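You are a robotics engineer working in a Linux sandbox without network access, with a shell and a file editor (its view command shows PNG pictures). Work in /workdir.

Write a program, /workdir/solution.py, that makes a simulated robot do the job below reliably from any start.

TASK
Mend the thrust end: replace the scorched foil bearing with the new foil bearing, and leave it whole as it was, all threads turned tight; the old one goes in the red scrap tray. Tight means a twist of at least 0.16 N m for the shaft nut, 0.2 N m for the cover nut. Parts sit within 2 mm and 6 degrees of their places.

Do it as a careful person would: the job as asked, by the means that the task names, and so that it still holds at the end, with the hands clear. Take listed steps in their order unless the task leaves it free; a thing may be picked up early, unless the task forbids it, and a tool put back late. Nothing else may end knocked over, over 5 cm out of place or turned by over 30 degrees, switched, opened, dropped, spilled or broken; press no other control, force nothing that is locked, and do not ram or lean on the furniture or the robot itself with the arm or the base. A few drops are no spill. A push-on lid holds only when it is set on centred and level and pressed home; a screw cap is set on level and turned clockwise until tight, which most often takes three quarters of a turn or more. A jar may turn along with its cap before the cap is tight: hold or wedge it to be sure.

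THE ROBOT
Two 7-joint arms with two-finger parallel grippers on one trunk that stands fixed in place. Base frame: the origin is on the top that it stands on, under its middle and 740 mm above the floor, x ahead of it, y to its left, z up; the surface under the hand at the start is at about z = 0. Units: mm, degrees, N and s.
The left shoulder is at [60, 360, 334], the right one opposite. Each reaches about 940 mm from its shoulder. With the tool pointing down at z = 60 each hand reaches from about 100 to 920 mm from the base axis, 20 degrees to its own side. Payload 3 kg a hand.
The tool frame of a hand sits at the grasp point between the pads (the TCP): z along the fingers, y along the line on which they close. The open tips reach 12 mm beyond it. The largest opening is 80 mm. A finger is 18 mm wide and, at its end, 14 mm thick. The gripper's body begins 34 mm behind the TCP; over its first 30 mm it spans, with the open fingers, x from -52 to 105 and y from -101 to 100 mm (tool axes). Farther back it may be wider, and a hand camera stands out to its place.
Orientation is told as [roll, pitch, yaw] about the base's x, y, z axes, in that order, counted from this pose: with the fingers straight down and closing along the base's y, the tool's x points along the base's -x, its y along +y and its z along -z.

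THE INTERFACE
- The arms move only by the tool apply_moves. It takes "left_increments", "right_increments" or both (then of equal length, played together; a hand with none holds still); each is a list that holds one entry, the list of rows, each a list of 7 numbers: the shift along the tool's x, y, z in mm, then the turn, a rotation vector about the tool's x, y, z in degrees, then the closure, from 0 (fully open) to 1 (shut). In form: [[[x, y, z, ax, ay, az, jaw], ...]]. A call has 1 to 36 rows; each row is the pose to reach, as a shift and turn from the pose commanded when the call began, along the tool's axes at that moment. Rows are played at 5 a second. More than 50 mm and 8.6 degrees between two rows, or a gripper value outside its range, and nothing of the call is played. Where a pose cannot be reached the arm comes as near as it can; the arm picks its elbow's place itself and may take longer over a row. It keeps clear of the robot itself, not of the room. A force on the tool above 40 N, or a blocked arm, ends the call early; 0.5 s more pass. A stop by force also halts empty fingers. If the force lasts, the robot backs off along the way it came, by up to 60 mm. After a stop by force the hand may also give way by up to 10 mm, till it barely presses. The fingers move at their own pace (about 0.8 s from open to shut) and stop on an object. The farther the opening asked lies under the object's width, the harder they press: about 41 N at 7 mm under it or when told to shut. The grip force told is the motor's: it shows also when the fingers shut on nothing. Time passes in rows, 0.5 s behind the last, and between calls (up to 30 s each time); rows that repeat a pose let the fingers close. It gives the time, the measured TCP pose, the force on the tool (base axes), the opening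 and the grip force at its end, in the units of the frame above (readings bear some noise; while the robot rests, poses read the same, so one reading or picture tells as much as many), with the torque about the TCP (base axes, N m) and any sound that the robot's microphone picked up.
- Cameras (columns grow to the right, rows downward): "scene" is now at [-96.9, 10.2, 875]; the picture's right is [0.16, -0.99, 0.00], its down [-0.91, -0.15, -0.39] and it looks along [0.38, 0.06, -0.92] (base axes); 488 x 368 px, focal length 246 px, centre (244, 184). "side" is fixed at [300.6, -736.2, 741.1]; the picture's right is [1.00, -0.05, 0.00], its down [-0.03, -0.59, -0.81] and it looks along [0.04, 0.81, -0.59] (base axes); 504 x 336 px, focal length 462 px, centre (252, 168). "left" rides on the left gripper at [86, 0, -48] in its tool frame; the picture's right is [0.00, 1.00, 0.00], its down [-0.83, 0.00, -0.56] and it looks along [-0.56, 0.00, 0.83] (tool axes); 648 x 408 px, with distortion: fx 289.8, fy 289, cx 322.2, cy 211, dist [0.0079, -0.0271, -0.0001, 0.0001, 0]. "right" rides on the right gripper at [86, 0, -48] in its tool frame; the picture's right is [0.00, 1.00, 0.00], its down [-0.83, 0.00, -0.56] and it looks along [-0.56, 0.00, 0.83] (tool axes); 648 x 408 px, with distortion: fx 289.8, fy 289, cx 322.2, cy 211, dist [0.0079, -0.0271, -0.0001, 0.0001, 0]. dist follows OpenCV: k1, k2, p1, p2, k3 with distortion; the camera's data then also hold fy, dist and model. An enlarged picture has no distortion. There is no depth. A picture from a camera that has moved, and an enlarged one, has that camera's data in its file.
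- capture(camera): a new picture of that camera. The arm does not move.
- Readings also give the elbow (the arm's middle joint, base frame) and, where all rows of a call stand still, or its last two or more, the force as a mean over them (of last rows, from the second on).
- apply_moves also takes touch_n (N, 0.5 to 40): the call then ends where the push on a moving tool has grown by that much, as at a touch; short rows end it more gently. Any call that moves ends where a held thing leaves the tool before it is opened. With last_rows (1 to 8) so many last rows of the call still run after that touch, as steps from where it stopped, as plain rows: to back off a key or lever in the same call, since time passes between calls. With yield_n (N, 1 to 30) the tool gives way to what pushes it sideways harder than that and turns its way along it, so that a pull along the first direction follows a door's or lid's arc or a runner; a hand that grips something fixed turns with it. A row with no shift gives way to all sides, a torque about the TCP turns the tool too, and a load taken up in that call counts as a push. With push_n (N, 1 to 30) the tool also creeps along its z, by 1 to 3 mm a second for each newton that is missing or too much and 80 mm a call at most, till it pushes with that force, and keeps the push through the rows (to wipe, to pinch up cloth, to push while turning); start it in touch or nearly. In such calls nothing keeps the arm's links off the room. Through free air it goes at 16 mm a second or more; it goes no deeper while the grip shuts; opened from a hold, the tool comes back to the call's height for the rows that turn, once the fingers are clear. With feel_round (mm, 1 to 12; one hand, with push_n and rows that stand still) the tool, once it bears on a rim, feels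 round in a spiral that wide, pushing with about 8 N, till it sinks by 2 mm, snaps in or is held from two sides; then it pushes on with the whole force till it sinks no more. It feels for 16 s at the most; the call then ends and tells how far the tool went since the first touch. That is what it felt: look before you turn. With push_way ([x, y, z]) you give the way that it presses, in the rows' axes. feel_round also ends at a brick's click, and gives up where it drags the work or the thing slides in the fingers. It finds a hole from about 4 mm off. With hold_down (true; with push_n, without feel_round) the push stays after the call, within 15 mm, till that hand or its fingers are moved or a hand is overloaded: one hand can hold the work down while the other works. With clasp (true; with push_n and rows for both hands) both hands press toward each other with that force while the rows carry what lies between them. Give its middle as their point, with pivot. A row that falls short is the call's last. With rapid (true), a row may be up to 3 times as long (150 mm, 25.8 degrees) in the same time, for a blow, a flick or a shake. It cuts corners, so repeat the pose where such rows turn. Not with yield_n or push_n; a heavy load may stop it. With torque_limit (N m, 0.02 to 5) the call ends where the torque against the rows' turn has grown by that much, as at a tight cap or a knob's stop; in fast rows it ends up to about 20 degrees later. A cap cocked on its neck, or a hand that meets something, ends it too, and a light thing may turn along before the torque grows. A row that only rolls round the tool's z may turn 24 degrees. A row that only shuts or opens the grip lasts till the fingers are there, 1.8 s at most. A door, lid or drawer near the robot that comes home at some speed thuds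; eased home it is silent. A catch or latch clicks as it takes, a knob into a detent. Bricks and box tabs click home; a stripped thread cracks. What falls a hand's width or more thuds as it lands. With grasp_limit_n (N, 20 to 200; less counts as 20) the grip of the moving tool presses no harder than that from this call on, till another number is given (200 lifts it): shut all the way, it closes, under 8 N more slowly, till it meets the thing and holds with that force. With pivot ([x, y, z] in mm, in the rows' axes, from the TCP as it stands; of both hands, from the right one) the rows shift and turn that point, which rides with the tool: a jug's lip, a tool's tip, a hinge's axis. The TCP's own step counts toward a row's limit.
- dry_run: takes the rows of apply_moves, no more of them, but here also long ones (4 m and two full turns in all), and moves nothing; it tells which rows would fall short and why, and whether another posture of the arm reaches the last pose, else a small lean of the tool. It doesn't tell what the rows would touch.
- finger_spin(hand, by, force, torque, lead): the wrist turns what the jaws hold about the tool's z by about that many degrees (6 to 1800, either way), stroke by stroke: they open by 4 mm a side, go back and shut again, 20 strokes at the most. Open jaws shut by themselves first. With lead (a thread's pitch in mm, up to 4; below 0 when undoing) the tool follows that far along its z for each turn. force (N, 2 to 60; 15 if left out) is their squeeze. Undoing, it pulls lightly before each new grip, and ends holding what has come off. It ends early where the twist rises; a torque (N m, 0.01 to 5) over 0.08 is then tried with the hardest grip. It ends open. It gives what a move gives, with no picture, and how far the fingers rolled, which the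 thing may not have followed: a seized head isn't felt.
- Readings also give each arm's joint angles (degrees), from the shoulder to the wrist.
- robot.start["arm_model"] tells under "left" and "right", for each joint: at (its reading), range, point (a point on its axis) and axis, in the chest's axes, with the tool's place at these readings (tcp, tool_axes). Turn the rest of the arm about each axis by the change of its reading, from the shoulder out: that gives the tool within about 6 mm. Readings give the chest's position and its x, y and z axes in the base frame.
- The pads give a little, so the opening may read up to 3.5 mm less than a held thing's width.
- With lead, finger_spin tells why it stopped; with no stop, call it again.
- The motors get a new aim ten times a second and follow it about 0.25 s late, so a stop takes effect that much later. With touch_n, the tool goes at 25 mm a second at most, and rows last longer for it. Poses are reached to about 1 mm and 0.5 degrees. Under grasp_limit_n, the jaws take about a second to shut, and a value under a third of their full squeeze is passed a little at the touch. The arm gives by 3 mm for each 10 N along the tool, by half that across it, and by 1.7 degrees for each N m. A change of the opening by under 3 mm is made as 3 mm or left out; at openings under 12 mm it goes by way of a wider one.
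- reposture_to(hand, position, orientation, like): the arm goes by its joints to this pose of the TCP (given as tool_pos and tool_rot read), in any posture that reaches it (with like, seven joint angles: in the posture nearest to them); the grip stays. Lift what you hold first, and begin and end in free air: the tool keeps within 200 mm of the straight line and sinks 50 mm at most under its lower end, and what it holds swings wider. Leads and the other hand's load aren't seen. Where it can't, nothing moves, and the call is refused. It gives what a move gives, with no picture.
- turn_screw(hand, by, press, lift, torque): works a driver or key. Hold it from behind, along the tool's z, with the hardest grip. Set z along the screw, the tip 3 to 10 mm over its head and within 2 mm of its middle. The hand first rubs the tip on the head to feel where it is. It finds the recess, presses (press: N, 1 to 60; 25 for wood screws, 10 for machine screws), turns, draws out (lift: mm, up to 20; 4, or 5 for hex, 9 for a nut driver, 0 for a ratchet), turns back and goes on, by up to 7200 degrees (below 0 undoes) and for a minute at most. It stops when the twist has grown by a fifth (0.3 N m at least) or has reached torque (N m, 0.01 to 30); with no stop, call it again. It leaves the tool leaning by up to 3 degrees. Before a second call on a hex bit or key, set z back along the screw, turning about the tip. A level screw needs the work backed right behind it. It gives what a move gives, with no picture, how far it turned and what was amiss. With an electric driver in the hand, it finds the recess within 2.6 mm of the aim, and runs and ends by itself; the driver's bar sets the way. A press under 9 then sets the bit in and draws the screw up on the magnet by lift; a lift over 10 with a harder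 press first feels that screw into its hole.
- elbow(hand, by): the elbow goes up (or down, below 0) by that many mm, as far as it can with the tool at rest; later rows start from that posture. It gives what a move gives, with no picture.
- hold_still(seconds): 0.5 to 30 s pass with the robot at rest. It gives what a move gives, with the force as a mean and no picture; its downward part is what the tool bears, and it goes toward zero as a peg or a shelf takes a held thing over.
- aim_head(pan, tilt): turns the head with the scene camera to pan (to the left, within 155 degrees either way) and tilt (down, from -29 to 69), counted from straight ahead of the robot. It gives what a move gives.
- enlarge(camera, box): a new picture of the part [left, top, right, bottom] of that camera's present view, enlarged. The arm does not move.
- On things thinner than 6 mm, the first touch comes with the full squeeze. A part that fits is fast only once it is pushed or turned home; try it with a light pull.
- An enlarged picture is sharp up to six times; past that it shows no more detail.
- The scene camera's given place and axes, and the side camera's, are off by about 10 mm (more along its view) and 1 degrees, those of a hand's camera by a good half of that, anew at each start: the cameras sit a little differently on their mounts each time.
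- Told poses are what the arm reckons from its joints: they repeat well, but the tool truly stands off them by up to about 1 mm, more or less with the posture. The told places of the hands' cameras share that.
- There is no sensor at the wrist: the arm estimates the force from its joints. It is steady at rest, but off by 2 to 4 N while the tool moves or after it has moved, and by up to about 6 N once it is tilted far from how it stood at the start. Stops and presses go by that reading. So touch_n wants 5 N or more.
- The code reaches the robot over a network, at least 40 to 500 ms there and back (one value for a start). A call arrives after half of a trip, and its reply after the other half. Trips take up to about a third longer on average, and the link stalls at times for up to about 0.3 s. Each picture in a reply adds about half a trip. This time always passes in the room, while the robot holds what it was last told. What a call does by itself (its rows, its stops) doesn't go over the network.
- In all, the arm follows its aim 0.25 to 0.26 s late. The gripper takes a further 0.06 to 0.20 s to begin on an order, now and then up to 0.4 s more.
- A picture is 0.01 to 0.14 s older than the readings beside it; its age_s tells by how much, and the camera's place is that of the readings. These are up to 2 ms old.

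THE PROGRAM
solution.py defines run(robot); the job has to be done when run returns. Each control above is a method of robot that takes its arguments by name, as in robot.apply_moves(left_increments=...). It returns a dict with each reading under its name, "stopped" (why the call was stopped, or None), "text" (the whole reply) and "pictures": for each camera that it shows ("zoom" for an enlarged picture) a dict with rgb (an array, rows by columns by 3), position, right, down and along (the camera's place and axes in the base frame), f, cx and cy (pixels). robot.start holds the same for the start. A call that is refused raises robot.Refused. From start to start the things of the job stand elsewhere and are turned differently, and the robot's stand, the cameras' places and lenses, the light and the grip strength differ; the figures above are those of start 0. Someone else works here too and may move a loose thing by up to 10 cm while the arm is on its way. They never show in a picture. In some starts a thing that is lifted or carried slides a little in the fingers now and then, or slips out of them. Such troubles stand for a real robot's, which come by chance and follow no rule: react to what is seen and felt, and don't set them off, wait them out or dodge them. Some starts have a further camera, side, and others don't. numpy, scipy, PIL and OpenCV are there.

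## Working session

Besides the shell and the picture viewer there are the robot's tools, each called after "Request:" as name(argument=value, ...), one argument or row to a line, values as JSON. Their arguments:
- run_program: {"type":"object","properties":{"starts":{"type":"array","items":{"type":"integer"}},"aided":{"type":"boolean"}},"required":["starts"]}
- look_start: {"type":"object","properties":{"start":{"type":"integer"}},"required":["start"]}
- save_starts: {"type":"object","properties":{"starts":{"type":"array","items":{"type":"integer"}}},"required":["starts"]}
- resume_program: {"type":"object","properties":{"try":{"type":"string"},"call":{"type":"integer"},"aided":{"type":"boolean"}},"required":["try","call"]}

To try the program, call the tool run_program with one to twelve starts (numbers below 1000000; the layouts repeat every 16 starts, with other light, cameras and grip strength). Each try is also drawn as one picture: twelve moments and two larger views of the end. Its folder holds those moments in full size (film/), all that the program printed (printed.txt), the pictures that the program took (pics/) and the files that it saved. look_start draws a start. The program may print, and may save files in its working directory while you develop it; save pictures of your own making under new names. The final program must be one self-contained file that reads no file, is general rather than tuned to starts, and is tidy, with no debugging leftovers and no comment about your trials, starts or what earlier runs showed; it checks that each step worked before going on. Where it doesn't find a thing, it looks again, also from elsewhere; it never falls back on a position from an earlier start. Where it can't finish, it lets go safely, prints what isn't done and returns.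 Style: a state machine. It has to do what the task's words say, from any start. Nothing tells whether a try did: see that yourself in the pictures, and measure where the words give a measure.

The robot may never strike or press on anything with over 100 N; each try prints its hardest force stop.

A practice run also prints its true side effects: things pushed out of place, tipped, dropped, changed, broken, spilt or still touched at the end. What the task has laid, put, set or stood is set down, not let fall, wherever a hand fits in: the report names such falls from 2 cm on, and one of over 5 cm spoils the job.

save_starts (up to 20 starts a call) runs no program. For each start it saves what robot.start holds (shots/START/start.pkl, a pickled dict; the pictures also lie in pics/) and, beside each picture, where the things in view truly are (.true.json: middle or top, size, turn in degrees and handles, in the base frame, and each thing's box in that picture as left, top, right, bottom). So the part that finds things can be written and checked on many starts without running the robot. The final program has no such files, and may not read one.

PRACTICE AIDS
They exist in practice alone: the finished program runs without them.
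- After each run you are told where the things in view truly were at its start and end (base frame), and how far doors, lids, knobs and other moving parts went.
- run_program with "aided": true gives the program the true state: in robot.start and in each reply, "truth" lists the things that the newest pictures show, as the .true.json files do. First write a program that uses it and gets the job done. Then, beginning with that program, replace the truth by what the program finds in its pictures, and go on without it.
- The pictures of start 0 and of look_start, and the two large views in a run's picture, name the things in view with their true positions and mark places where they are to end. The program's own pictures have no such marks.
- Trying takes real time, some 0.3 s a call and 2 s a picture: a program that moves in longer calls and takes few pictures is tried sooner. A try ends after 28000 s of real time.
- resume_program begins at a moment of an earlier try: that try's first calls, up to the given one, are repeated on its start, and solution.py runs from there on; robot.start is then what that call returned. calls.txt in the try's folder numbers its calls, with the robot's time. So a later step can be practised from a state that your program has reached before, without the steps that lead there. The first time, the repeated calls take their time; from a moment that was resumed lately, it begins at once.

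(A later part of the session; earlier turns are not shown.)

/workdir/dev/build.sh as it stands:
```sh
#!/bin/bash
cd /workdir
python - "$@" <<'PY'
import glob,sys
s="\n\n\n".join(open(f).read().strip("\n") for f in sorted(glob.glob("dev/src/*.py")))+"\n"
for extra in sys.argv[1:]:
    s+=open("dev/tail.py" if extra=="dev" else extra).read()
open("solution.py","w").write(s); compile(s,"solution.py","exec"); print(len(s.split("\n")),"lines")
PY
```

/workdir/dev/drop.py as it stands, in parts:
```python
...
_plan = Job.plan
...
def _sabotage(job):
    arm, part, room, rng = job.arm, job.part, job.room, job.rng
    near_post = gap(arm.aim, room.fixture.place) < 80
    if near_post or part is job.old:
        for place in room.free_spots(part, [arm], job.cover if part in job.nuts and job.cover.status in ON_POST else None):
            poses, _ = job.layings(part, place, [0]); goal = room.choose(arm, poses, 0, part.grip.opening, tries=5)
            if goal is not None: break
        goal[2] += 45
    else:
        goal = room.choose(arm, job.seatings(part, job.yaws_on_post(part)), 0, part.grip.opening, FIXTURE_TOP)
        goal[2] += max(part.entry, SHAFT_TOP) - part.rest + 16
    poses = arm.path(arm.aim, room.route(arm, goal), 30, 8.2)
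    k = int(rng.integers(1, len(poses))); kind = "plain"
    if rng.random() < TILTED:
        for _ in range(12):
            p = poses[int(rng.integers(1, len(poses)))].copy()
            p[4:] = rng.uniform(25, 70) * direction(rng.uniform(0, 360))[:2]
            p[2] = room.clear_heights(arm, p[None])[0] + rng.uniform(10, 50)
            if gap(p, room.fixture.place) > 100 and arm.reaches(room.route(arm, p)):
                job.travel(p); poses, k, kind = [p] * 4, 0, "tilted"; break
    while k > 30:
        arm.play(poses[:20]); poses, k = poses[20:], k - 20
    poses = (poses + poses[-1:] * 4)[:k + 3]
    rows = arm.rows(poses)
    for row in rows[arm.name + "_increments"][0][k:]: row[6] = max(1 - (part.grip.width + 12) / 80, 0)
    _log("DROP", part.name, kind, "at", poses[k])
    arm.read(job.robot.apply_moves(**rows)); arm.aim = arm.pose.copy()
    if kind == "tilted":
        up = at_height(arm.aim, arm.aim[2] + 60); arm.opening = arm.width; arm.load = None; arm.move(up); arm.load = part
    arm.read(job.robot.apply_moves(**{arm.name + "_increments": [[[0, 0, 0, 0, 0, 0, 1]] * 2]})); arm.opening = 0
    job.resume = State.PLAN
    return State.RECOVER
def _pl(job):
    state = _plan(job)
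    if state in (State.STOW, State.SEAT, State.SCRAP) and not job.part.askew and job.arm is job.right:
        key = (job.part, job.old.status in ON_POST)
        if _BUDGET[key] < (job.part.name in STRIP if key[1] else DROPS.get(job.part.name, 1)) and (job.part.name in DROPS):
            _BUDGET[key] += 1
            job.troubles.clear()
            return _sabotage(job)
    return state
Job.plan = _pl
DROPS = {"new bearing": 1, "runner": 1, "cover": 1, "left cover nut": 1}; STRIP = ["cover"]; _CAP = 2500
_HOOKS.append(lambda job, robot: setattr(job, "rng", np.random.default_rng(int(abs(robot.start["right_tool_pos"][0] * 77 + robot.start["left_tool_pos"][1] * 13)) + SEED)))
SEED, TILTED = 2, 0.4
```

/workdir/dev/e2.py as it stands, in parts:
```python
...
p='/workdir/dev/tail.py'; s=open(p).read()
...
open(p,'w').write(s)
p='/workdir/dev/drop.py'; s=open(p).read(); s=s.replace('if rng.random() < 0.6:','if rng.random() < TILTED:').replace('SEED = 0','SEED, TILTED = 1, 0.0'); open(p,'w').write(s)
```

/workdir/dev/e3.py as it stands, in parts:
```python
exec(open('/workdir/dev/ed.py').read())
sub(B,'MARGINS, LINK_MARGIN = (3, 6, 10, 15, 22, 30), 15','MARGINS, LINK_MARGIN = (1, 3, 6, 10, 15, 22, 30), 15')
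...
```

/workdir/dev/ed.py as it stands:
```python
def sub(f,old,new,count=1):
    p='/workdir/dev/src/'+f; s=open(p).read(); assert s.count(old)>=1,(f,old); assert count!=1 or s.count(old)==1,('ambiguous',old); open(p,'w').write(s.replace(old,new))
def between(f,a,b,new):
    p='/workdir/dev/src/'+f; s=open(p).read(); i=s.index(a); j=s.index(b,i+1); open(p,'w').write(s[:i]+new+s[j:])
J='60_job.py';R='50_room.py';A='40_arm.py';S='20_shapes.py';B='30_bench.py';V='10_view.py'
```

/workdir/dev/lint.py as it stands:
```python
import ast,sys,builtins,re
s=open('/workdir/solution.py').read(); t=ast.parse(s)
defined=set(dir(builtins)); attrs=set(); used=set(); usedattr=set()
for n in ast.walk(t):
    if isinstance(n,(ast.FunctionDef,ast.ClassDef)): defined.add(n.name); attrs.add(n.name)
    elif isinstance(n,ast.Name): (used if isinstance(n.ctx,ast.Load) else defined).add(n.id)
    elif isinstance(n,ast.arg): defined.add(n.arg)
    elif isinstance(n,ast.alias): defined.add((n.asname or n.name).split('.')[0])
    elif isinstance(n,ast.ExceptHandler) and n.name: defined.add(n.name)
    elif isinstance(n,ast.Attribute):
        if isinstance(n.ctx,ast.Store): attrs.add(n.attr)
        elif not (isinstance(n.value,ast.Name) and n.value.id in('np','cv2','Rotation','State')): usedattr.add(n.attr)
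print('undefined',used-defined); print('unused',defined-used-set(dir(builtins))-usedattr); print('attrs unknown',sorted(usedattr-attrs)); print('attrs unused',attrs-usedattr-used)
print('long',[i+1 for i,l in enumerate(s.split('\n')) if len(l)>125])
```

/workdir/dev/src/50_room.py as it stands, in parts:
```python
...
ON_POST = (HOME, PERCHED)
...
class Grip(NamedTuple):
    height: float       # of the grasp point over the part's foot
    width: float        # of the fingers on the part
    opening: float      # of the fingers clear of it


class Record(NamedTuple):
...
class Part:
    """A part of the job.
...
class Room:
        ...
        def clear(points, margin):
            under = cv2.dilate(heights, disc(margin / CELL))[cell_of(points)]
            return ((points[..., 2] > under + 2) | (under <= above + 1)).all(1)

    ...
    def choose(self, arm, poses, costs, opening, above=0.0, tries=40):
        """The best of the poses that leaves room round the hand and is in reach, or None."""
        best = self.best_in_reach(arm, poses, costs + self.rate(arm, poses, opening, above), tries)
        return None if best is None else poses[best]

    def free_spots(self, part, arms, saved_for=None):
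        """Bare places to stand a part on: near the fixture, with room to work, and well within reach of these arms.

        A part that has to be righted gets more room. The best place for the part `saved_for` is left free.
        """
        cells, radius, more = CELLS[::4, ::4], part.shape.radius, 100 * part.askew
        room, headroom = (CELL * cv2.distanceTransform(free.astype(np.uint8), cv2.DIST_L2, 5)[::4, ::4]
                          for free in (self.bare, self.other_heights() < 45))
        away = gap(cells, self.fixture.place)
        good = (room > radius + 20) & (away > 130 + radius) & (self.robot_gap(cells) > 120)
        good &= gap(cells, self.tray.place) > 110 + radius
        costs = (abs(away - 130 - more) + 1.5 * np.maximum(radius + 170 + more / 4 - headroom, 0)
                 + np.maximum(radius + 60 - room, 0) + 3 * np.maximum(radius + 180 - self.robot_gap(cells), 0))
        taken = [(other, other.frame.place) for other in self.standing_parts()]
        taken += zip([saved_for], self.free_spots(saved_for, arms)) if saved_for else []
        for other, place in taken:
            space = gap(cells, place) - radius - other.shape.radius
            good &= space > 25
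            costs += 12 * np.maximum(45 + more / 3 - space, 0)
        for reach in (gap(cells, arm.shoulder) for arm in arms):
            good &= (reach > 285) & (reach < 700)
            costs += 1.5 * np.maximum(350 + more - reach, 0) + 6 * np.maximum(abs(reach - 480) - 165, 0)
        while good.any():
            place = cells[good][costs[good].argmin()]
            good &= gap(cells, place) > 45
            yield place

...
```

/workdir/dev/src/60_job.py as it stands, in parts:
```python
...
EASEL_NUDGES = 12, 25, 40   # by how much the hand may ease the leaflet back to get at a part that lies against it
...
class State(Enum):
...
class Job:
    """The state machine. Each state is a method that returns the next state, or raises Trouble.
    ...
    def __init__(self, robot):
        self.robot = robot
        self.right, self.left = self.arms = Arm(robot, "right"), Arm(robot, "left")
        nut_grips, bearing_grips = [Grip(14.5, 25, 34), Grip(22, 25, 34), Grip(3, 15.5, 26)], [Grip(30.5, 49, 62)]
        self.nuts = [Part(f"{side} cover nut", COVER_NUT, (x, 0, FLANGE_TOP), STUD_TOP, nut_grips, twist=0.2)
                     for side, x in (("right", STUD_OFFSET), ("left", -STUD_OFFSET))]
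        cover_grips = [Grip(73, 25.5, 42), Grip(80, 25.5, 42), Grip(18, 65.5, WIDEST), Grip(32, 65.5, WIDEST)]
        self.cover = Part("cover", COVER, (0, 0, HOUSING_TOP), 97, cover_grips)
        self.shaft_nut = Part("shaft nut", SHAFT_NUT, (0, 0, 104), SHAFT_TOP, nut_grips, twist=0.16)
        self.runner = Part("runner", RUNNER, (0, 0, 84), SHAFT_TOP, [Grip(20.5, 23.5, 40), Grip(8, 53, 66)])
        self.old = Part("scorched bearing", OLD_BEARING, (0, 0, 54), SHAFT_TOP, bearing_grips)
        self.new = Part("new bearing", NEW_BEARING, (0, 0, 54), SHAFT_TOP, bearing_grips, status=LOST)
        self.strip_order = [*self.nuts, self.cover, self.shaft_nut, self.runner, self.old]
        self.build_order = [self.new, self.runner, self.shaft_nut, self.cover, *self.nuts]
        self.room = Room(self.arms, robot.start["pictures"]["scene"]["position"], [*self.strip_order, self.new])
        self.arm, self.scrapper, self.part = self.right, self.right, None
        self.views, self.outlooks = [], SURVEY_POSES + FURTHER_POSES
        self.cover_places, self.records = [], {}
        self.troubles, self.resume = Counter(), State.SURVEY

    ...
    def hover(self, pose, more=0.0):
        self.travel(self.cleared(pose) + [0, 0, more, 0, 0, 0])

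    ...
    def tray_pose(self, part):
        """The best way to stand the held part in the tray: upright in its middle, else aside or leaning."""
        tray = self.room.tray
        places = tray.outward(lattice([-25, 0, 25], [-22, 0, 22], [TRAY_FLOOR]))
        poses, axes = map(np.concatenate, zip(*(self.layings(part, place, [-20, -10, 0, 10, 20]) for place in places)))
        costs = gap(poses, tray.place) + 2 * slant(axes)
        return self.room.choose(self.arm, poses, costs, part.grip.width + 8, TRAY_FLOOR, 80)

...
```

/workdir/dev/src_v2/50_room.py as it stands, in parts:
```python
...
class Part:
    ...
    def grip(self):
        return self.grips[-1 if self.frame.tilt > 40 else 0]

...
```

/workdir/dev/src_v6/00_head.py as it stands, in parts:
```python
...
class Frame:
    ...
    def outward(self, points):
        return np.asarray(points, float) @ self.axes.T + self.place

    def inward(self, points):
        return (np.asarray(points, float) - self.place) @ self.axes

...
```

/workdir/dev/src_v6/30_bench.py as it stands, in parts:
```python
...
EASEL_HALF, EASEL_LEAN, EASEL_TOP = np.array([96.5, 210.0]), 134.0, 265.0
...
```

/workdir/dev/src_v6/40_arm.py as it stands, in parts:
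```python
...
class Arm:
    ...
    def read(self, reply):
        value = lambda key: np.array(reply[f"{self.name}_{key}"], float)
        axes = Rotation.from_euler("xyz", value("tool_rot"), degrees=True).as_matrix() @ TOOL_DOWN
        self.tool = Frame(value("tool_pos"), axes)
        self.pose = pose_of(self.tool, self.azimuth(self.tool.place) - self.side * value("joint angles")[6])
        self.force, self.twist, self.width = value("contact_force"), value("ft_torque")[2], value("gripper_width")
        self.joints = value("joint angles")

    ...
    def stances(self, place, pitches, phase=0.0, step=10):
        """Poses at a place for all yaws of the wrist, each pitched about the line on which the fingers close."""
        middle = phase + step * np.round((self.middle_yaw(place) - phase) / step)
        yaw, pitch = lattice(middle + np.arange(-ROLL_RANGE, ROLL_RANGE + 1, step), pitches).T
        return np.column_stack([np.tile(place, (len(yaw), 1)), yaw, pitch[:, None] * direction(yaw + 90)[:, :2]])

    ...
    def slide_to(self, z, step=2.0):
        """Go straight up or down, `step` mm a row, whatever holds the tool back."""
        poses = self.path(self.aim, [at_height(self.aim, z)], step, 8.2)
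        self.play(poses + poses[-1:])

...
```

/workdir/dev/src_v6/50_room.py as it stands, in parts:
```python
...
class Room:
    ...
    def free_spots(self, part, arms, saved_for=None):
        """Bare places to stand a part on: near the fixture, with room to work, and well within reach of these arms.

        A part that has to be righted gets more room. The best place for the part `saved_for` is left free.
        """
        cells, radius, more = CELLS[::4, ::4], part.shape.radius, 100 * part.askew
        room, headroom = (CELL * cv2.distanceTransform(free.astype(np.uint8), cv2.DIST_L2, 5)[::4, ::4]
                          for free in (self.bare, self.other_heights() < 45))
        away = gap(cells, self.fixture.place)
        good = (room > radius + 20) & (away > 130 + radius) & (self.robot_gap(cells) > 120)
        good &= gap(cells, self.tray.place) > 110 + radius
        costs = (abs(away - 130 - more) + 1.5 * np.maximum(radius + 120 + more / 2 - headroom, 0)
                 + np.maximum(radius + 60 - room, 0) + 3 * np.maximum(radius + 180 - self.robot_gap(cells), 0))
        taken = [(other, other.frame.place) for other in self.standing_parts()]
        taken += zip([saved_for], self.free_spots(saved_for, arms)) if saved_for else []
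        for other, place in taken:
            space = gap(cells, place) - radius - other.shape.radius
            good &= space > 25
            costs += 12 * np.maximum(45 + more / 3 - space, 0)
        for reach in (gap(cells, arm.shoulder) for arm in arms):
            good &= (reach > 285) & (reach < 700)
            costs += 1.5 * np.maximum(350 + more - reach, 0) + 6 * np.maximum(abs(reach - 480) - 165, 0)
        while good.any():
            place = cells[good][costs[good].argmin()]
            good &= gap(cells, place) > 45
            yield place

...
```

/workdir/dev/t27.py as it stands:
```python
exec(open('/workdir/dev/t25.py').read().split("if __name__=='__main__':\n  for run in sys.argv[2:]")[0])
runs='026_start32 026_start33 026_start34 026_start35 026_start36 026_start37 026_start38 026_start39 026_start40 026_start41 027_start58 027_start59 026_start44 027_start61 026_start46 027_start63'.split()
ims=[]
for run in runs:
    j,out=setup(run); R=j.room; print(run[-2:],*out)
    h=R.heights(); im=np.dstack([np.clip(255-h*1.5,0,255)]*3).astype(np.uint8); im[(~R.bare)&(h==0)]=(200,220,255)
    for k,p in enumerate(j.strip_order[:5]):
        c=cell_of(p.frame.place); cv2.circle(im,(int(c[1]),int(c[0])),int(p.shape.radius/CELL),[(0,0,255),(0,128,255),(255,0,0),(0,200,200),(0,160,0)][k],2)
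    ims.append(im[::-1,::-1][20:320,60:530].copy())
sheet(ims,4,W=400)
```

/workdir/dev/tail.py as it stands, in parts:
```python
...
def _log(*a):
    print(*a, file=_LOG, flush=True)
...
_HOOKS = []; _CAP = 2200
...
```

View /workdir/pics/a.png

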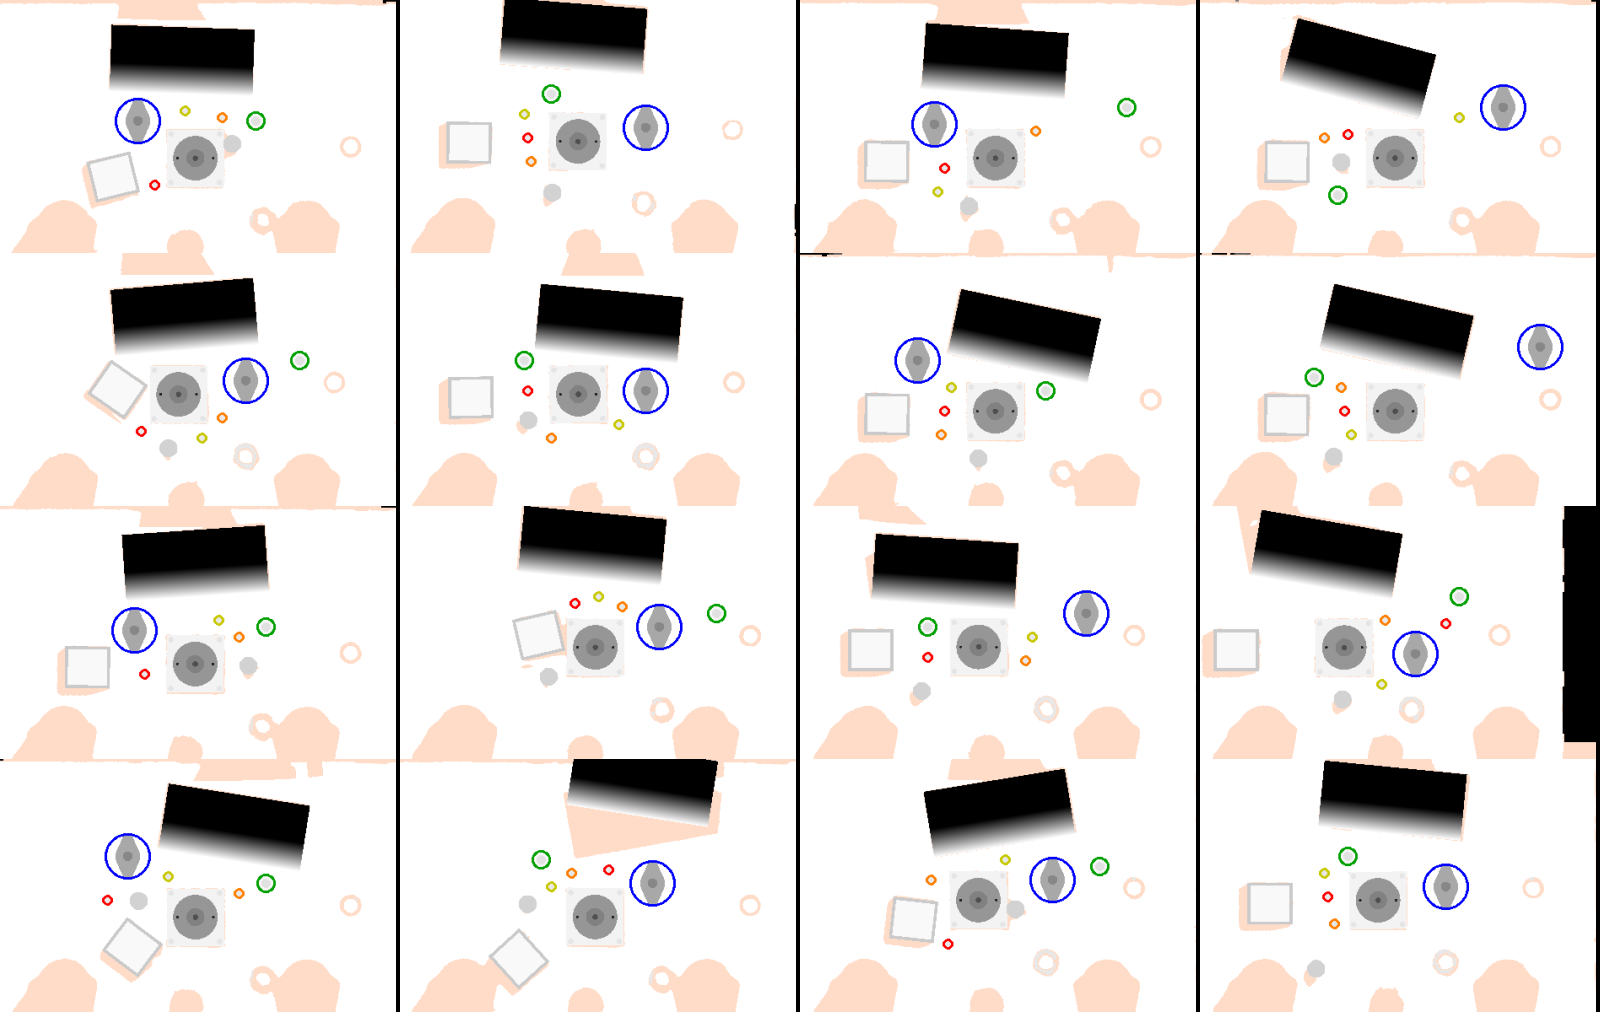

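```bash
cd /workdir && cat > /tmp/e.py <<'E'
exec(open('/workdir/dev/ed.py').read())
sub(R,'radius + 170 + more / 4 - headroom','radius + 120 + more / 2 - headroom')
sub(R,'''        taken = [(other, other.frame.place)''','''        costs += 4 * np.maximum(310 - headroom - away, 0)       # hemmed in between the fixture and a tall thing
        taken = [(other, other.frame.place)''')
E
python3 /tmp/e.py; python3 dev/t27.py
```

```text
32 ri360,-210/85 le180,90/276 co370,140/87 sh410,-320/32 ru490,-350/-49
33 ri320,170/214 le390,180/145 co350,-180/156 sh250,160/283 ru440,-290/58
34 ri230,120/230 le330,-200/108 co360,150/103 sh160,140/302 ru410,-370/16
35 ri330,140/108 le350,210/107 co410,-300/-81 sh330,-200/21 ru150,140/282
36 ri200,130/230 le240,-110/211 co350,-180/107 sh410,-320/59 ru490,-360/-17
37 ri320,180/125 le180,100/257 co320,-180/91 sh220,-100/198 ru400,210/49
38 ri270,120/159 le200,130/230 co410,200/39 sh130,140/301 ru410,-460/-98
39 ri260,120/166 le330,140/102 co440,-430/-133 sh190,100/230 ru380,210/69
40 ri230,120/222 le360,-180/112 co360,150/90 sh370,-250/107 ru410,-360/74
41 ri430,-330/54 le470,130/58 co370,-220/125 sh180,30/337 ru510,-370/-29
58 ri300,170/140 le300,-140/119 co400,-260/11 sh350,220/93 ru540,-240/-127
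59 ri410,-150/21 le210,0/243 co300,-90/140 sh480,-160/-50 ru380,-230/37
44 ri310,230/175 le310,-170/113 co440,170/37 sh350,-230/64 ru410,-490/-36
61 ri400,-70/173 le390,40/200 co370,-200/183 sh350,100/249 ru430,130/175
46 ri180,110/262 le380,210/49 co370,-200/125 sh410,-320/105 ru460,-390/67
63 ri320,170/206 le390,180/138 co350,-180/142 sh240,150/284 ru400,-310/80
```

```bash
cd /workdir && cat > /tmp/e.py <<'E'
exec(open('/workdir/dev/ed.py').read())
sub(R,'costs = (abs(away - 130 - more) +','costs = (0.7 * abs(away - 130 - more) +')
E
python3 /tmp/e.py; python3 dev/t27.py
```

```text
32 ri290,110/166 le350,150/108 co410,-380/30 sh340,220/120 ru370,-210/75
33 ri300,180/234 le380,180/155 co350,-180/156 sh230,150/302 ru440,-290/58
34 ri230,120/230 le330,-200/108 co360,150/103 sh410,-360/16 ru490,-390/-66
35 ri330,150/111 le380,200/75 co410,-300/-81 sh330,-200/21 ru550,-300/-217
36 ri200,130/230 le410,-330/60 co340,-180/117 sh240,-110/211 ru490,-360/-17
37 ri320,180/125 le280,-130/136 co500,-450/-114 sh330,-190/80 ru140,140/301
38 ri260,130/171 le330,150/107 co450,-500/-145 sh190,130/240 ru410,180/35
39 ri260,130/168 le330,150/105 co440,-430/-133 sh190,100/230 ru580,-400/-262
40 ri230,130/221 le360,-180/112 co360,150/90 sh370,-250/107 ru410,-360/74
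41 ri430,-330/54 le500,-360/-18 co370,-220/125 sh470,140/59 ru440,-420/36
58 ri300,170/140 le320,-150/98 co400,-260/11 sh350,220/93 ru540,-240/-127
59 ri410,-140/23 le480,-160/-50 co290,-90/149 sh370,-200/52 ru450,-240/-34
44 ri320,230/165 le320,-180/101 co440,170/37 sh400,-470/-23 ru480,-500/-107
61 ri400,-70/173 le390,40/200 co380,-200/173 sh380,120/223 ru470,120/134
46 ri180,110/262 le410,-320/105 co370,-200/125 sh380,210/49 ru460,-400/69
63 ri310,180/217 le390,180/138 co350,-180/142 sh240,150/284 ru410,-330/68
```

```bash
cd /workdir && cat > /tmp/e.py <<'E'
exec(open('/workdir/dev/ed.py').read())
sub(R,'costs = (0.7 * abs(away - 130 - more) +','costs = (abs(away - 130 - more) +')
E
python3 /tmp/e.py
sed -n '/def fetch/,/def seat/p' dev/src/60_job.py; sed -n '/def grasp_pose/,/# ---- looking/p' dev/src/60_job.py
```

```text
    def fetch(self):
        part, shape = self.part, self.part.shape
        first, second = self.arms[::-1] if part is self.old and self.scrapper is self.left else self.arms
        for arm, nudge in [(first, 0), (second, 0), *product([first], EASEL_NUDGES)]:
            self.use_afresh(arm)
            pose = self.grasp_pose(part, nudge)
            if pose is not None:
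                break
        else:
            raise Trouble("neither hand can get at it")
        if not arm.calibrated:
            part.frame = self.calibrate_on(part.frame, [(shape, Frame((0, 0, 0)))], shape.height, 70)
            return State.FETCH
        arm.set_opening(part.grip.opening)
        planned, grasp = part.frame, part.frame.inverse() @ Frame(pose[:3], tool_axes(pose))
        for more, span in ((60, 14), (0, 4)):
            self.hover(pose, more)
            self.see_loose(part, span)
            if gap(part.frame.place, planned.place) > 8 or slant(part.frame.axes[:, 2] @ planned.axes) > 8:
                return State.FETCH
            pose = pose_of(part.frame @ grasp, pose[3])
        arm.move(at_height(pose, arm.aim[2]))
        self.shut_on(part, pose, loosely=part.frame.tilt > 6 or abs(grasp.place @ grasp.axes)[0] > 3)
        self.take_up(part, part.frame)
        arm.slide_to(arm.aim[2] + 15, 5)
        return State.PLAN

    def seat(self):
    def grasp_pose(self, part, nudge):
        """Pick the grip and the pose to take a loose part; None if the arm has no way."""
        ways = []
        for offset, part.grip in product((0, -6, 6), part.grips):
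            if not ways or min(cost for _, _, cost in ways) > 100:
                poses = self.graspings(part, offset)
                costs = self.grasp_costs(part, poses, not ways, nudge) + 25 * abs(offset)
                ways += zip([part.grip] * len(poses), poses, costs)
        grips, poses, costs = zip(*ways)
        best = self.room.best_in_reach(self.arm, np.array(poses), np.array(costs), 80)
        part.grip = grips[best or 0]
        return None if best is None else poses[best]

    # ---- looking
```

```bash
cd /workdir && cat > /tmp/e.py <<'E'
exec(open('/workdir/dev/ed.py').read())
sub(R,'''    opening: float      # of the fingers clear of it
''','''    opening: float      # of the fingers clear of it
    cost: float = 0.0   # for a grip that holds less well
''')
sub(J,'''        nut_grips, bearing_grips = [Grip(14.5, 25, 34), Grip(22, 25, 34), Grip(3, 15.5, 26)], [Grip(30.5, 49, 62)]
''','''        nut_grips = [Grip(14.5, 25, 34), Grip(22, 25, 34, cost=80), Grip(3, 15.5, 26, cost=80)]
        bearing_grips = [Grip(30.5, 49, 62)]
''')
sub(J,'not ways, nudge) + 25 * abs(offset)','not ways, nudge) + 25 * abs(offset) + part.grip.cost')
s=open('/workdir/dev/drop.py').read()
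s=s.replace('''    if near_post or part is job.old:
''','''    if part is job.old and job.tray_pose(part) is not None:
        goal = job.tray_pose(part); goal[2] += 70
    elif near_post or part is job.old:
''')
s=s.replace('''    if rng.random() < TILTED:
''','''    if part is job.old and rng.random() < 0.7: k = len(poses) - 1
    elif part.twist and rng.random() < LANE:
        E = room.easel; y = np.clip(E.inward(room.fixture.place)[1] + rng.uniform(-70, 70), -195, 195)
        ps = arm.stances(E.outward([-EASEL_HALF[0] - 15, y, 0]), [-20, -10, 0, 10, 20, 30], step=30); best = None
        for z in range(15, 120, 8):
            ps[:, 2] = z; best = room.choose(arm, ps, 0, 34, tries=6)
            if best is not None: break
        if best is not None:
            job.hover(best); arm.slide_to(best[2], 5); poses, k, kind = [best] * 4, 0, "lane"
    elif rng.random() < TILTED:
''')
s=s.replace('if kind == "tilted":','if kind != "plain":')
i=s.index('def _pl(job):')
s=s[:i]+'''def _pl(job):
    state = _plan(job)
    if state in (State.STOW, State.SEAT, State.SCRAP) and not job.part.askew and job.arm is job.right:
        key = (job.part.name, job.old.status in ON_POST)
        if key in job.drops:
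            job.drops.remove(key)
            job.troubles.clear()
            return _sabotage(job)
    return state
Job.plan = _pl
def _init(job, robot):
    job.rng = np.random.default_rng(int(abs(robot.start["right_tool_pos"][0] * 77 + robot.start["left_tool_pos"][1] * 13)) + SEED)
    keys = [(p.name, True) for p in job.strip_order[:5]] + [(p.name, False) for p in [job.old] + job.build_order]
    job.drops = [keys[k] for k in job.rng.permutation(len(keys))[:COUNT]]; _log("PLANNED", job.drops)
_HOOKS.append(_init)
SEED, TILTED, LANE, COUNT, _CAP = 3, 0.25, 0.45, 4, 2400
'''
open('/workdir/dev/drop.py','w').write(s)
E
python3 /tmp/e.py; dev/build.sh && python3 dev/lint.py | grep "undefined\|long"; dev/build.sh dev dev/drop.py
```

```text
1721 lines
undefined set()
long []
1881 lines
```

```bash
cd /workdir && sed -i 's/\[:COUNT\]\]; _log/[:COUNT * ("truth" in robot.start)]]; _log/' dev/drop.py && grep -c 'COUNT \* (' dev/drop.py && dev/build.sh dev dev/drop.py
```

```text
1
1881 lines
```

Request:
run_program(
  starts=[80,82,83,84,85,86,87,89,90,91,92,94],
  aided=true,
)

```text
start 80: the program ran to its end; ended at 1421 s after 659 calls; force stops 0; side effects: none; picture: runs/029_start80/film.png
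truly, at the start (base frame, mm): new foil bearing middle [301.0, -141.0, 15.0], turned 56.0 degrees; thrust cover middle [260.0, -30.0, 110.0], turned -90.0 degrees; cover nut middle [260.0, 23.0, 135.0], turned -90.0 degrees; cover nut middle [260.0, -83.0, 135.0], turned -90.0 degrees; thrust scrap top [205.0, 213.0, 4.0], turned -76.0 degrees; leaflet middle [552.0, 11.0, 133.0], turned -92.0 degrees
truly, at the end (base frame, mm): new foil bearing middle [260.0, -29.0, 69.0], turned 91.0 degrees; thrust cover middle [261.0, -30.0, 110.0], turned -90.0 degrees; cover nut middle [260.0, 23.0, 136.0], turned -51.0 degrees; cover nut middle [260.0, -83.0, 135.0], turned -143.0 degrees; scorched foil bearing middle [174.0, 225.0, 19.0], turned -149.0 degrees; thrust scrap top [200.0, 215.0, 4.0], turned -76.0 degrees; leaflet middle [552.0, 11.0, 133.0], turned -92.0 degrees; red scrap tray middle [200.0, 215.0, 18.0], turned -76.0 degrees; size fifty lip seal middle [75.0, -230.0, 5.0], turned -79.0 degrees
search (scorched bearing): it is nowhere to be seen
the shaft nut stands fast against a twist of 0.30 N m
the right cover nut stands fast against a twist of 0.28 N m
the left cover nut stands fast against a twist of 0.49 N m
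The bearing is replaced and all threads are tight.
t 1421.1 real 1282 calls 659

start 82: the program ran to its end; ended at 1448 s after 733 calls; force stops 0; side effects: none; picture: runs/029_start82/film.png
truly, at the start (base frame, mm): new foil bearing middle [117.0, 48.0, 15.0], turned -20.0 degrees; thrust cover middle [260.0, -30.0, 110.0], turned -90.0 degrees; cover nut middle [260.0, 23.0, 135.0], turned -90.0 degrees; cover nut middle [260.0, -83.0, 135.0], turned -90.0 degrees; thrust scrap top [250.0, 290.0, 4.0], turned -90.0 degrees; leaflet middle [549.0, -28.0, 133.0], turned -94.0 degrees; red scrap tray middle [250.0, 290.0, 18.0], turned -90.0 degrees
truly, at the end (base frame, mm): new foil bearing middle [260.0, -30.0, 69.0], turned -30.0 degrees; thrust cover middle [261.0, -30.0, 110.0], turned 90.0 degrees; cover nut middle [260.0, 23.0, 136.0], turned -50.0 degrees; cover nut middle [260.0, -83.0, 136.0], turned 126.0 degrees; scorched foil bearing middle [251.0, 289.0, 19.0], turned -80.0 degrees; thrust scrap top [250.0, 290.0, 4.0], turned -90.0 degrees; leaflet middle [549.0, -28.0, 133.0], turned -94.0 degrees; size fifty lip seal middle [75.0, -230.0, 5.0], turned -79.0 degrees; red scrap tray middle [250.0, 290.0, 18.0], turned -90.0 degrees
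the shaft nut stands fast against a twist of 0.09 N m
fetch (right cover nut): the fingers met something on the way down
fetch (right cover nut): the fingers met something on the way down
the right cover nut stands fast against a twist of 0.28 N m
the left cover nut stands fast against a twist of 0.31 N m
The bearing is replaced and all threads are tight.
t 1448.2 real 1412 calls 733

start 83: the program ran to its end; ended at 1687 s after 793 calls; force stops 0; side effects: none; picture: runs/029_start83/film.png
truly, at the start (base frame, mm): new foil bearing middle [248.0, 129.0, 15.0], turned 146.0 degrees; thrust cover middle [260.0, -30.0, 110.0], turned -90.0 degrees; cover nut middle [260.0, 23.0, 135.0], turned -90.0 degrees; cover nut middle [260.0, -83.0, 135.0], turned -90.0 degrees; thrust scrap top [250.0, 290.0, 4.0], turned -90.0 degrees; leaflet middle [527.0, 80.0, 133.0], turned -105.0 degrees
truly, at the end (base frame, mm): new foil bearing middle [260.0, -30.0, 69.0], turned 130.0 degrees; thrust runner middle [444.0, -151.0, 10.0], turned -163.0 degrees; thrust cover middle [399.0, -290.0, 40.0], turned -90.0 degrees; shaft nut middle [159.0, 140.0, 8.0], turned 68.0 degrees; cover nut middle [379.0, 201.0, 8.0], turned 43.0 degrees; cover nut middle [329.0, 150.0, 8.0], turned 50.0 degrees; scorched foil bearing middle [250.0, 289.0, 19.0], turned 0.0 degrees; thrust scrap top [250.0, 290.0, 4.0], turned -90.0 degrees; leaflet middle [527.0, 80.0, 133.0], turned -105.0 degrees
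search (runner): it is nowhere to be seen
search (runner): it is nowhere to be seen
fetch (runner): it is not where it was
search (runner): it is nowhere to be seen
search (runner): it is nowhere to be seen
search (runner): it is nowhere to be seen
search (runner): it is nowhere to be seen
search (runner): it is nowhere to be seen
Not done: the runner is not found; the shaft nut is lying loose; the cover is lying loose; the right cover nut is lying loose; the left cover nut is lying loose.
t 1687.1 real 1455 calls 793

start 84: the program ran to its end; ended at 866 s after 459 calls; force stops 0; side effects: none; picture: runs/029_start84/film.png
truly, at the start (base frame, mm): new foil bearing middle [150.0, 51.0, 15.0], turned -27.0 degrees; thrust cover middle [310.0, 20.0, 110.0], turned -90.0 degrees; cover nut middle [310.0, 73.0, 135.0], turned -90.0 degrees; cover nut middle [310.0, -33.0, 135.0], turned -90.0 degrees; thrust scrap top [325.0, 202.0, 4.0], turned 55.0 degrees; leaflet middle [541.0, 5.0, 133.0], turned -86.0 degrees
truly, at the end (base frame, mm): new foil bearing middle [79.0, 147.0, 15.0], turned 137.0 degrees; thrust runner middle [273.0, -84.0, 16.0], turned -103.0 degrees; thrust cover middle [400.0, -310.0, 40.0], turned -90.0 degrees; shaft nut middle [336.0, -112.0, 8.0], turned 23.0 degrees; cover nut middle [332.0, -202.0, 8.0], turned 104.0 degrees; cover nut middle [201.0, 131.0, 8.0], turned 24.0 degrees; scorched foil bearing middle [325.0, 203.0, 19.0], turned -110.0 degrees; thrust scrap top [325.0, 202.0, 4.0], turned 55.0 degrees; red scrap tray middle [325.0, 202.0, 18.0], turned 55.0 degrees; leaflet middle [541.0, 5.0, 133.0], turned -86.0 degrees; size fifty lip seal middle [125.0, -180.0, 5.0], turned -79.0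 degrees
search (new bearing): out of reach
search (new bearing): out of reach
search (new bearing): out of reach
search (new bearing): out of reach
search (new bearing): out of reach
search (new bearing): out of reach
search (new bearing): out of reach
Not done: the new bearing is not found; the runner is lying loose; the shaft nut is lying loose; the cover is lying loose; the right cover nut is lying loose; the left cover nut is lying loose.
retire (new bearing): out of reach
t 865.6 real 778 calls 459

start 85: the program ran to its end; ended at 1259 s after 656 calls; force stops 4, the hardest at 63 N; side effects: none; picture: runs/029_start85/film.png
truly, at the start (base frame, mm): new foil bearing middle [233.0, 168.0, 15.0], turned -86.0 degrees; thrust cover middle [310.0, 20.0, 110.0], turned -90.0 degrees; cover nut middle [310.0, 73.0, 135.0], turned -90.0 degrees; cover nut middle [310.0, -33.0, 135.0], turned -90.0 degrees; thrust scrap top [300.0, 340.0, 4.0], turned -90.0 degrees; leaflet middle [520.0, -72.0, 133.0], turned -96.0 degrees; red scrap tray middle [300.0, 340.0, 18.0], turned -90.0 degrees
truly, at the end (base frame, mm): new foil bearing middle [310.0, 20.0, 69.0], turned -42.0 degrees; thrust cover middle [304.0, 21.0, 114.0], turned -100.0 degrees; cover nut middle [181.0, 101.0, 8.0], turned -93.0 degrees; cover nut middle [310.0, -33.0, 137.0], turned -121.0 degrees; scorched foil bearing middle [298.0, 338.0, 19.0], turned -64.0 degrees; thrust scrap top [300.0, 340.0, 4.0], turned -90.0 degrees; leaflet middle [533.0, -74.0, 133.0], turned -98.0 degrees; size fifty lip seal middle [125.0, -180.0, 5.0], turned -79.0 degrees; red scrap tray middle [300.0, 340.0, 18.0], turned -90.0 degrees
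the shaft nut stands fast against a twist of 0.19 N m
tighten (right cover nut): the force on the tool passed its limit at 63 N
tighten (right cover nut): the fingers met something on the way down
tighten (right cover nut): the fingers met something on the way down
tighten (right cover nut): the fingers met something on the way down
tighten (right cover nut): the force on the tool passed its limit at 40 N
tighten (right cover nut): the force on the tool passed its limit at 40 N
tighten (right cover nut): the force on the tool passed its limit at 40 N
Not done: the right cover nut is on its post, but not home; the left cover nut is lying loose.
t 1259.2 real 1209 calls 656

start 86: the program ran to its end; ended at 1610 s after 659 calls; force stops 0; side effects: none; picture: runs/029_start86/film.png
truly, at the start (base frame, mm): new foil bearing middle [120.0, 21.0, 15.0], turned 111.0 degrees; thrust cover middle [260.0, -30.0, 110.0], turned -90.0 degrees; cover nut middle [260.0, 23.0, 135.0], turned -90.0 degrees; cover nut middle [260.0, -83.0, 135.0], turned -90.0 degrees; thrust scrap top [250.0, 290.0, 4.0], turned -90.0 degrees; leaflet middle [484.0, -114.0, 133.0], turned -102.0 degrees
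truly, at the end (base frame, mm): thrust cover middle [260.0, -29.0, 110.0], turned -91.0 degrees; cover nut middle [260.0, 23.0, 136.0], turned 119.0 degrees; cover nut middle [260.0, -83.0, 135.0], turned 23.0 degrees; scorched foil bearing middle [251.0, 293.0, 19.0], turned -131.0 degrees; thrust scrap top [250.0, 290.0, 4.0], turned -90.0 degrees; leaflet middle [502.0, -117.0, 133.0], turned -103.0 degrees; size fifty lip seal middle [75.0, -230.0, 5.0], turned -79.0 degrees; red scrap tray middle [250.0, 290.0, 18.0], turned -90.0 degrees
the shaft nut stands fast against a twist of 0.52 N m
the right cover nut stands fast against a twist of 0.21 N m
the left cover nut stands fast against a twist of 0.40 N m
The bearing is replaced and all threads are tight.
t 1610.2 real 1451 calls 659

start 87: the program ran to its end; ended at 1866 s after 977 calls; force stops 0; side effects: none; picture: runs/029_start87/film.png
truly, at the start (base frame, mm): new foil bearing middle [123.0, 151.0, 15.0], turned 60.0 degrees; thrust cover middle [260.0, -30.0, 110.0], turned -90.0 degrees; cover nut middle [260.0, 23.0, 135.0], turned -90.0 degrees; cover nut middle [260.0, -83.0, 135.0], turned -90.0 degrees; thrust scrap top [250.0, 290.0, 4.0], turned -90.0 degrees; leaflet middle [494.0, -35.0, 133.0], turned -102.0 degrees
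truly, at the end (base frame, mm): new foil bearing middle [260.0, -30.0, 69.0], turned -1.0 degrees; thrust runner middle [260.0, -30.0, 94.0], turned -2.0 degrees; thrust cover middle [111.0, -73.0, 35.0], turned -20.0 degrees; cover nut middle [330.0, 150.0, 8.0], turned -18.0 degrees; cover nut middle [261.0, 121.0, 8.0], turned 70.0 degrees; scorched foil bearing middle [249.0, 291.0, 19.0], turned -80.0 degrees; thrust scrap top [250.0, 290.0, 4.0], turned -90.0 degrees; size fifty lip seal middle [75.0, -230.0, 5.0], turned -79.0 degrees
fetch (new bearing): it is not where it was
fetch (new bearing): it is not where it was
the shaft nut stands fast against a twist of 0.17 N m
stow (cover): there is no free place for it
stow (cover): there is no free place for it
stow (cover): there is no free place for it
stow (cover): there is no free place for it
stow (cover): there is no free place for it
stow (cover): there is no free place for it
stow (cover): there is no free place for it
give_up (cover): there is no free place for it
Not done: the cover is in the hand; the right cover nut is lying loose; the left cover nut is lying loose.
t 1866.1 real 1683 calls 977

start 89: the program ran to its end; ended at 2152 s after 1035 calls; force stops 0; side effects: none; picture: runs/029_start89/film.png
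truly, at the start (base frame, mm): new foil bearing middle [223.0, 107.0, 15.0], turned -119.0 degrees; thrust cover middle [310.0, -30.0, 110.0], turned -90.0 degrees; cover nut middle [310.0, 23.0, 135.0], turned -90.0 degrees; cover nut middle [310.0, -83.0, 135.0], turned -90.0 degrees; thrust scrap top [346.0, 134.0, 4.0], turned 102.0 degrees; leaflet middle [614.0, -18.0, 133.0], turned -95.0 degrees
truly, at the end (base frame, mm): new foil bearing middle [310.0, -30.0, 69.0], turned -94.0 degrees; thrust cover middle [311.0, -30.0, 110.0], turned -90.0 degrees; cover nut middle [186.0, 633.0, 4.0], turned -104.0 degrees; cover nut middle [310.0, -83.0, 135.0], turned -100.0 degrees; scorched foil bearing middle [349.0, 138.0, 19.0], turned 15.0 degrees; thrust scrap top [346.0, 134.0, 4.0], turned 102.0 degrees; red scrap tray middle [346.0, 134.0, 18.0], turned 102.0 degrees; leaflet middle [614.0, -18.0, 133.0], turned -95.0 degrees; size fifty lip seal middle [125.0, -230.0, 5.0], turned -79.0 degrees
the shaft nut stands fast against a twist of 0.31 N m
the right cover nut stands fast against a twist of 0.23 N m
search (left cover nut): it is nowhere to be seen
search (left cover nut): it is nowhere to be seen
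search (left cover nut): it is nowhere to be seen
search (left cover nut): it is nowhere to be seen
search (left cover nut): it is nowhere to be seen
search (left cover nut): it is nowhere to be seen
search (left cover nut): it is nowhere to be seen
Not done: the left cover nut is not found.
t 2152.2 real 1828 calls 1035

start 90: the program ran to its end; ended at 1866 s after 1267 calls; force stops 0; side effects: none; picture: runs/029_start90/film.png
truly, at the start (base frame, mm): new foil bearing middle [178.0, 190.0, 15.0], turned -164.0 degrees; thrust cover middle [310.0, 20.0, 110.0], turned -90.0 degrees; cover nut middle [310.0, 73.0, 135.0], turned -90.0 degrees; cover nut middle [310.0, -33.0, 135.0], turned -90.0 degrees; thrust scrap top [300.0, 340.0, 4.0], turned -90.0 degrees; leaflet middle [535.0, 120.0, 133.0], turned -94.0 degrees; red scrap tray middle [300.0, 340.0, 18.0], turned -90.0 degrees
truly, at the end (base frame, mm): new foil bearing middle [156.0, 246.0, 15.0], turned -161.0 degrees; thrust runner middle [540.0, -240.0, 10.0], turned -160.0 degrees; thrust cover middle [399.0, -260.0, 40.0], turned -90.0 degrees; shaft nut middle [250.0, -110.0, 8.0], turned 1.0 degrees; cover nut middle [320.0, -151.0, 8.0], turned 27.0 degrees; cover nut middle [306.0, 173.0, 8.0], turned 142.0 degrees; scorched foil bearing middle [253.0, 318.0, 33.0], turned -76.0 degrees; thrust scrap top [288.0, 339.0, 4.0], turned -91.0 degrees
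search (scorched bearing): it is nowhere to be seen
search (scorched bearing): it is nowhere to be seen
search (scorched bearing): it is nowhere to be seen
search (scorched bearing): it is nowhere to be seen
search (scorched bearing): it is nowhere to be seen
fetch (new bearing): it is not where it was
fetch (new bearing): the views from the hand do not agree
fetch (new bearing): the views from the hand do not agree
fetch (new bearing): the views from the hand do not agree
fetch (new bearing): the views from the hand do not agree
fetch (new bearing): the views from the hand do not agree
fetch (new bearing): the views from the hand do not agree
Not done: the new bearing is lying loose; the runner is lying loose; the shaft nut is lying loose; the cover is lying loose; the right cover nut is lying loose; the left cover nut is lying loose.
t 1865.5 real 1665 calls 1267

start 91: the program ran to its end; ended at 1684 s after 854 calls; force stops 0; side effects: none; picture: runs/029_start91/film.png
truly, at the start (base frame, mm): new foil bearing middle [154.0, 126.0, 15.0], turned 170.0 degrees; thrust cover middle [310.0, 120.0, 110.0], turned -90.0 degrees; cover nut middle [310.0, 173.0, 135.0], turned -90.0 degrees; cover nut middle [310.0, 67.0, 135.0], turned -90.0 degrees; thrust scrap top [300.0, 440.0, 4.0], turned -90.0 degrees; leaflet middle [585.0, 173.0, 133.0], turned -100.0 degrees
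truly, at the end (base frame, mm): new foil bearing middle [310.0, 120.0, 69.0], turned 168.0 degrees; thrust cover middle [311.0, 121.0, 110.0], turned -90.0 degrees; cover nut middle [310.0, 173.0, 136.0], turned -51.0 degrees; cover nut middle [310.0, 67.0, 136.0], turned 32.0 degrees; scorched foil bearing middle [254.0, 440.0, 19.0], turned -143.0 degrees; thrust scrap top [285.0, 454.0, 4.0], turned -91.0 degrees; leaflet middle [585.0, 173.0, 133.0], turned -100.0 degrees; size fifty lip seal middle [125.0, -80.0, 5.0], turned -79.0 degrees; red scrap tray middle [285.0, 454.0, 18.0], turned -91.0 degrees
fetch (scorched bearing): the views from the hand do not agree
the shaft nut stands fast against a twist of 0.38 N m
the right cover nut stands fast against a twist of 0.29 N m
the left cover nut stands fast against a twist of 0.22 N m
The bearing is replaced and all threads are tight.
t 1684.2 real 1528 calls 854

start 92: the program ran to its end; ended at 2416 s after 1439 calls; force stops 0; side effects: none; picture: runs/029_start92/film.png
truly, at the start (base frame, mm): new foil bearing middle [308.0, 138.0, 15.0], turned 103.0 degrees; thrust cover middle [260.0, -30.0, 110.0], turned -90.0 degrees; cover nut middle [260.0, 23.0, 135.0], turned -90.0 degrees; cover nut middle [260.0, -83.0, 135.0], turned -90.0 degrees; thrust scrap top [171.0, 156.0, 4.0], turned 53.0 degrees; leaflet middle [527.0, -144.0, 133.0], turned -99.0 degrees
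truly, at the end (base frame, mm): new foil bearing middle [260.0, -30.0, 69.0], turned 114.0 degrees; thrust runner middle [480.0, -510.0, 10.0], turned -168.0 degrees; thrust cover middle [378.0, -92.0, 38.0], turned -92.0 degrees; shaft nut middle [391.0, 150.0, 8.0], turned 47.0 degrees; cover nut middle [311.0, 229.0, 8.0], turned 36.0 degrees; cover nut middle [396.0, 72.0, 8.0], turned 88.0 degrees; scorched foil bearing middle [158.0, 159.0, 19.0], turned 32.0 degrees; thrust scrap top [171.0, 156.0, 4.0], turned 53.0 degrees; size forty-five shim middle [295.0, -490.0, 1.0], turned 81.0 degrees; leaflet middle [537.0, -147.0, 133.0], turned -101.0 degrees
fetch (runner): it is not where it was
stow (runner): the held thing left the tool
TIME CAP
Not done: the runner is not found; the shaft nut is lying loose; the cover is lying loose; the right cover nut is lying loose; the left cover nut is lying loose.
t 2416.4 real 2190 calls 1439

start 94: the program ran to its end; ended at 2269 s after 952 calls; force stops 0; side effects: thrust worn was dropped, not set down; picture: runs/029_start94/film.png
truly, at the start (base frame, mm): new foil bearing middle [282.0, -89.0, 15.0], turned -100.0 degrees; thrust cover middle [310.0, 20.0, 110.0], turned -90.0 degrees; cover nut middle [310.0, 73.0, 135.0], turned -90.0 degrees; cover nut middle [310.0, -33.0, 135.0], turned -90.0 degrees; thrust scrap top [254.0, 215.0, 4.0], turned -97.0 degrees; leaflet middle [569.0, -44.0, 133.0], turned -80.0 degrees
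truly, at the end (base frame, mm): new foil bearing middle [310.0, 20.0, 69.0], turned -73.0 degrees; thrust cover middle [311.0, 20.0, 110.0], turned -90.0 degrees; cover nut middle [310.0, 73.0, 136.0], turned -50.0 degrees; cover nut middle [310.0, -33.0, 135.0], turned -6.0 degrees; scorched foil bearing middle [253.0, 246.0, 19.0], turned 14.0 degrees; thrust scrap top [254.0, 209.0, 4.0], turned -94.0 degrees; leaflet middle [576.0, -40.0, 133.0], turned -82.0 degrees; red scrap tray middle [254.0, 209.0, 18.0], turned -94.0 degrees; size fifty lip seal middle [125.0, -180.0, 5.0], turned -79.0 degrees
search (scorched bearing): it is nowhere to be seen
fetch (shaft nut): the fingers met something on the way down
fetch (shaft nut): the fingers met something on the way down
fetch (shaft nut): the fingers met something on the way down
fetch (shaft nut): the fingers met something on the way down
fetch (shaft nut): the fingers met something on the way down
fetch (shaft nut): the fingers met something on the way down
the shaft nut stands fast against a twist of 0.25 N m
the right cover nut stands fast against a twist of 0.19 N m
the left cover nut stands fast against a twist of 0.62 N m
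The bearing is replaced and all threads are tight.
t 2269.2 real 1967 calls 952
```

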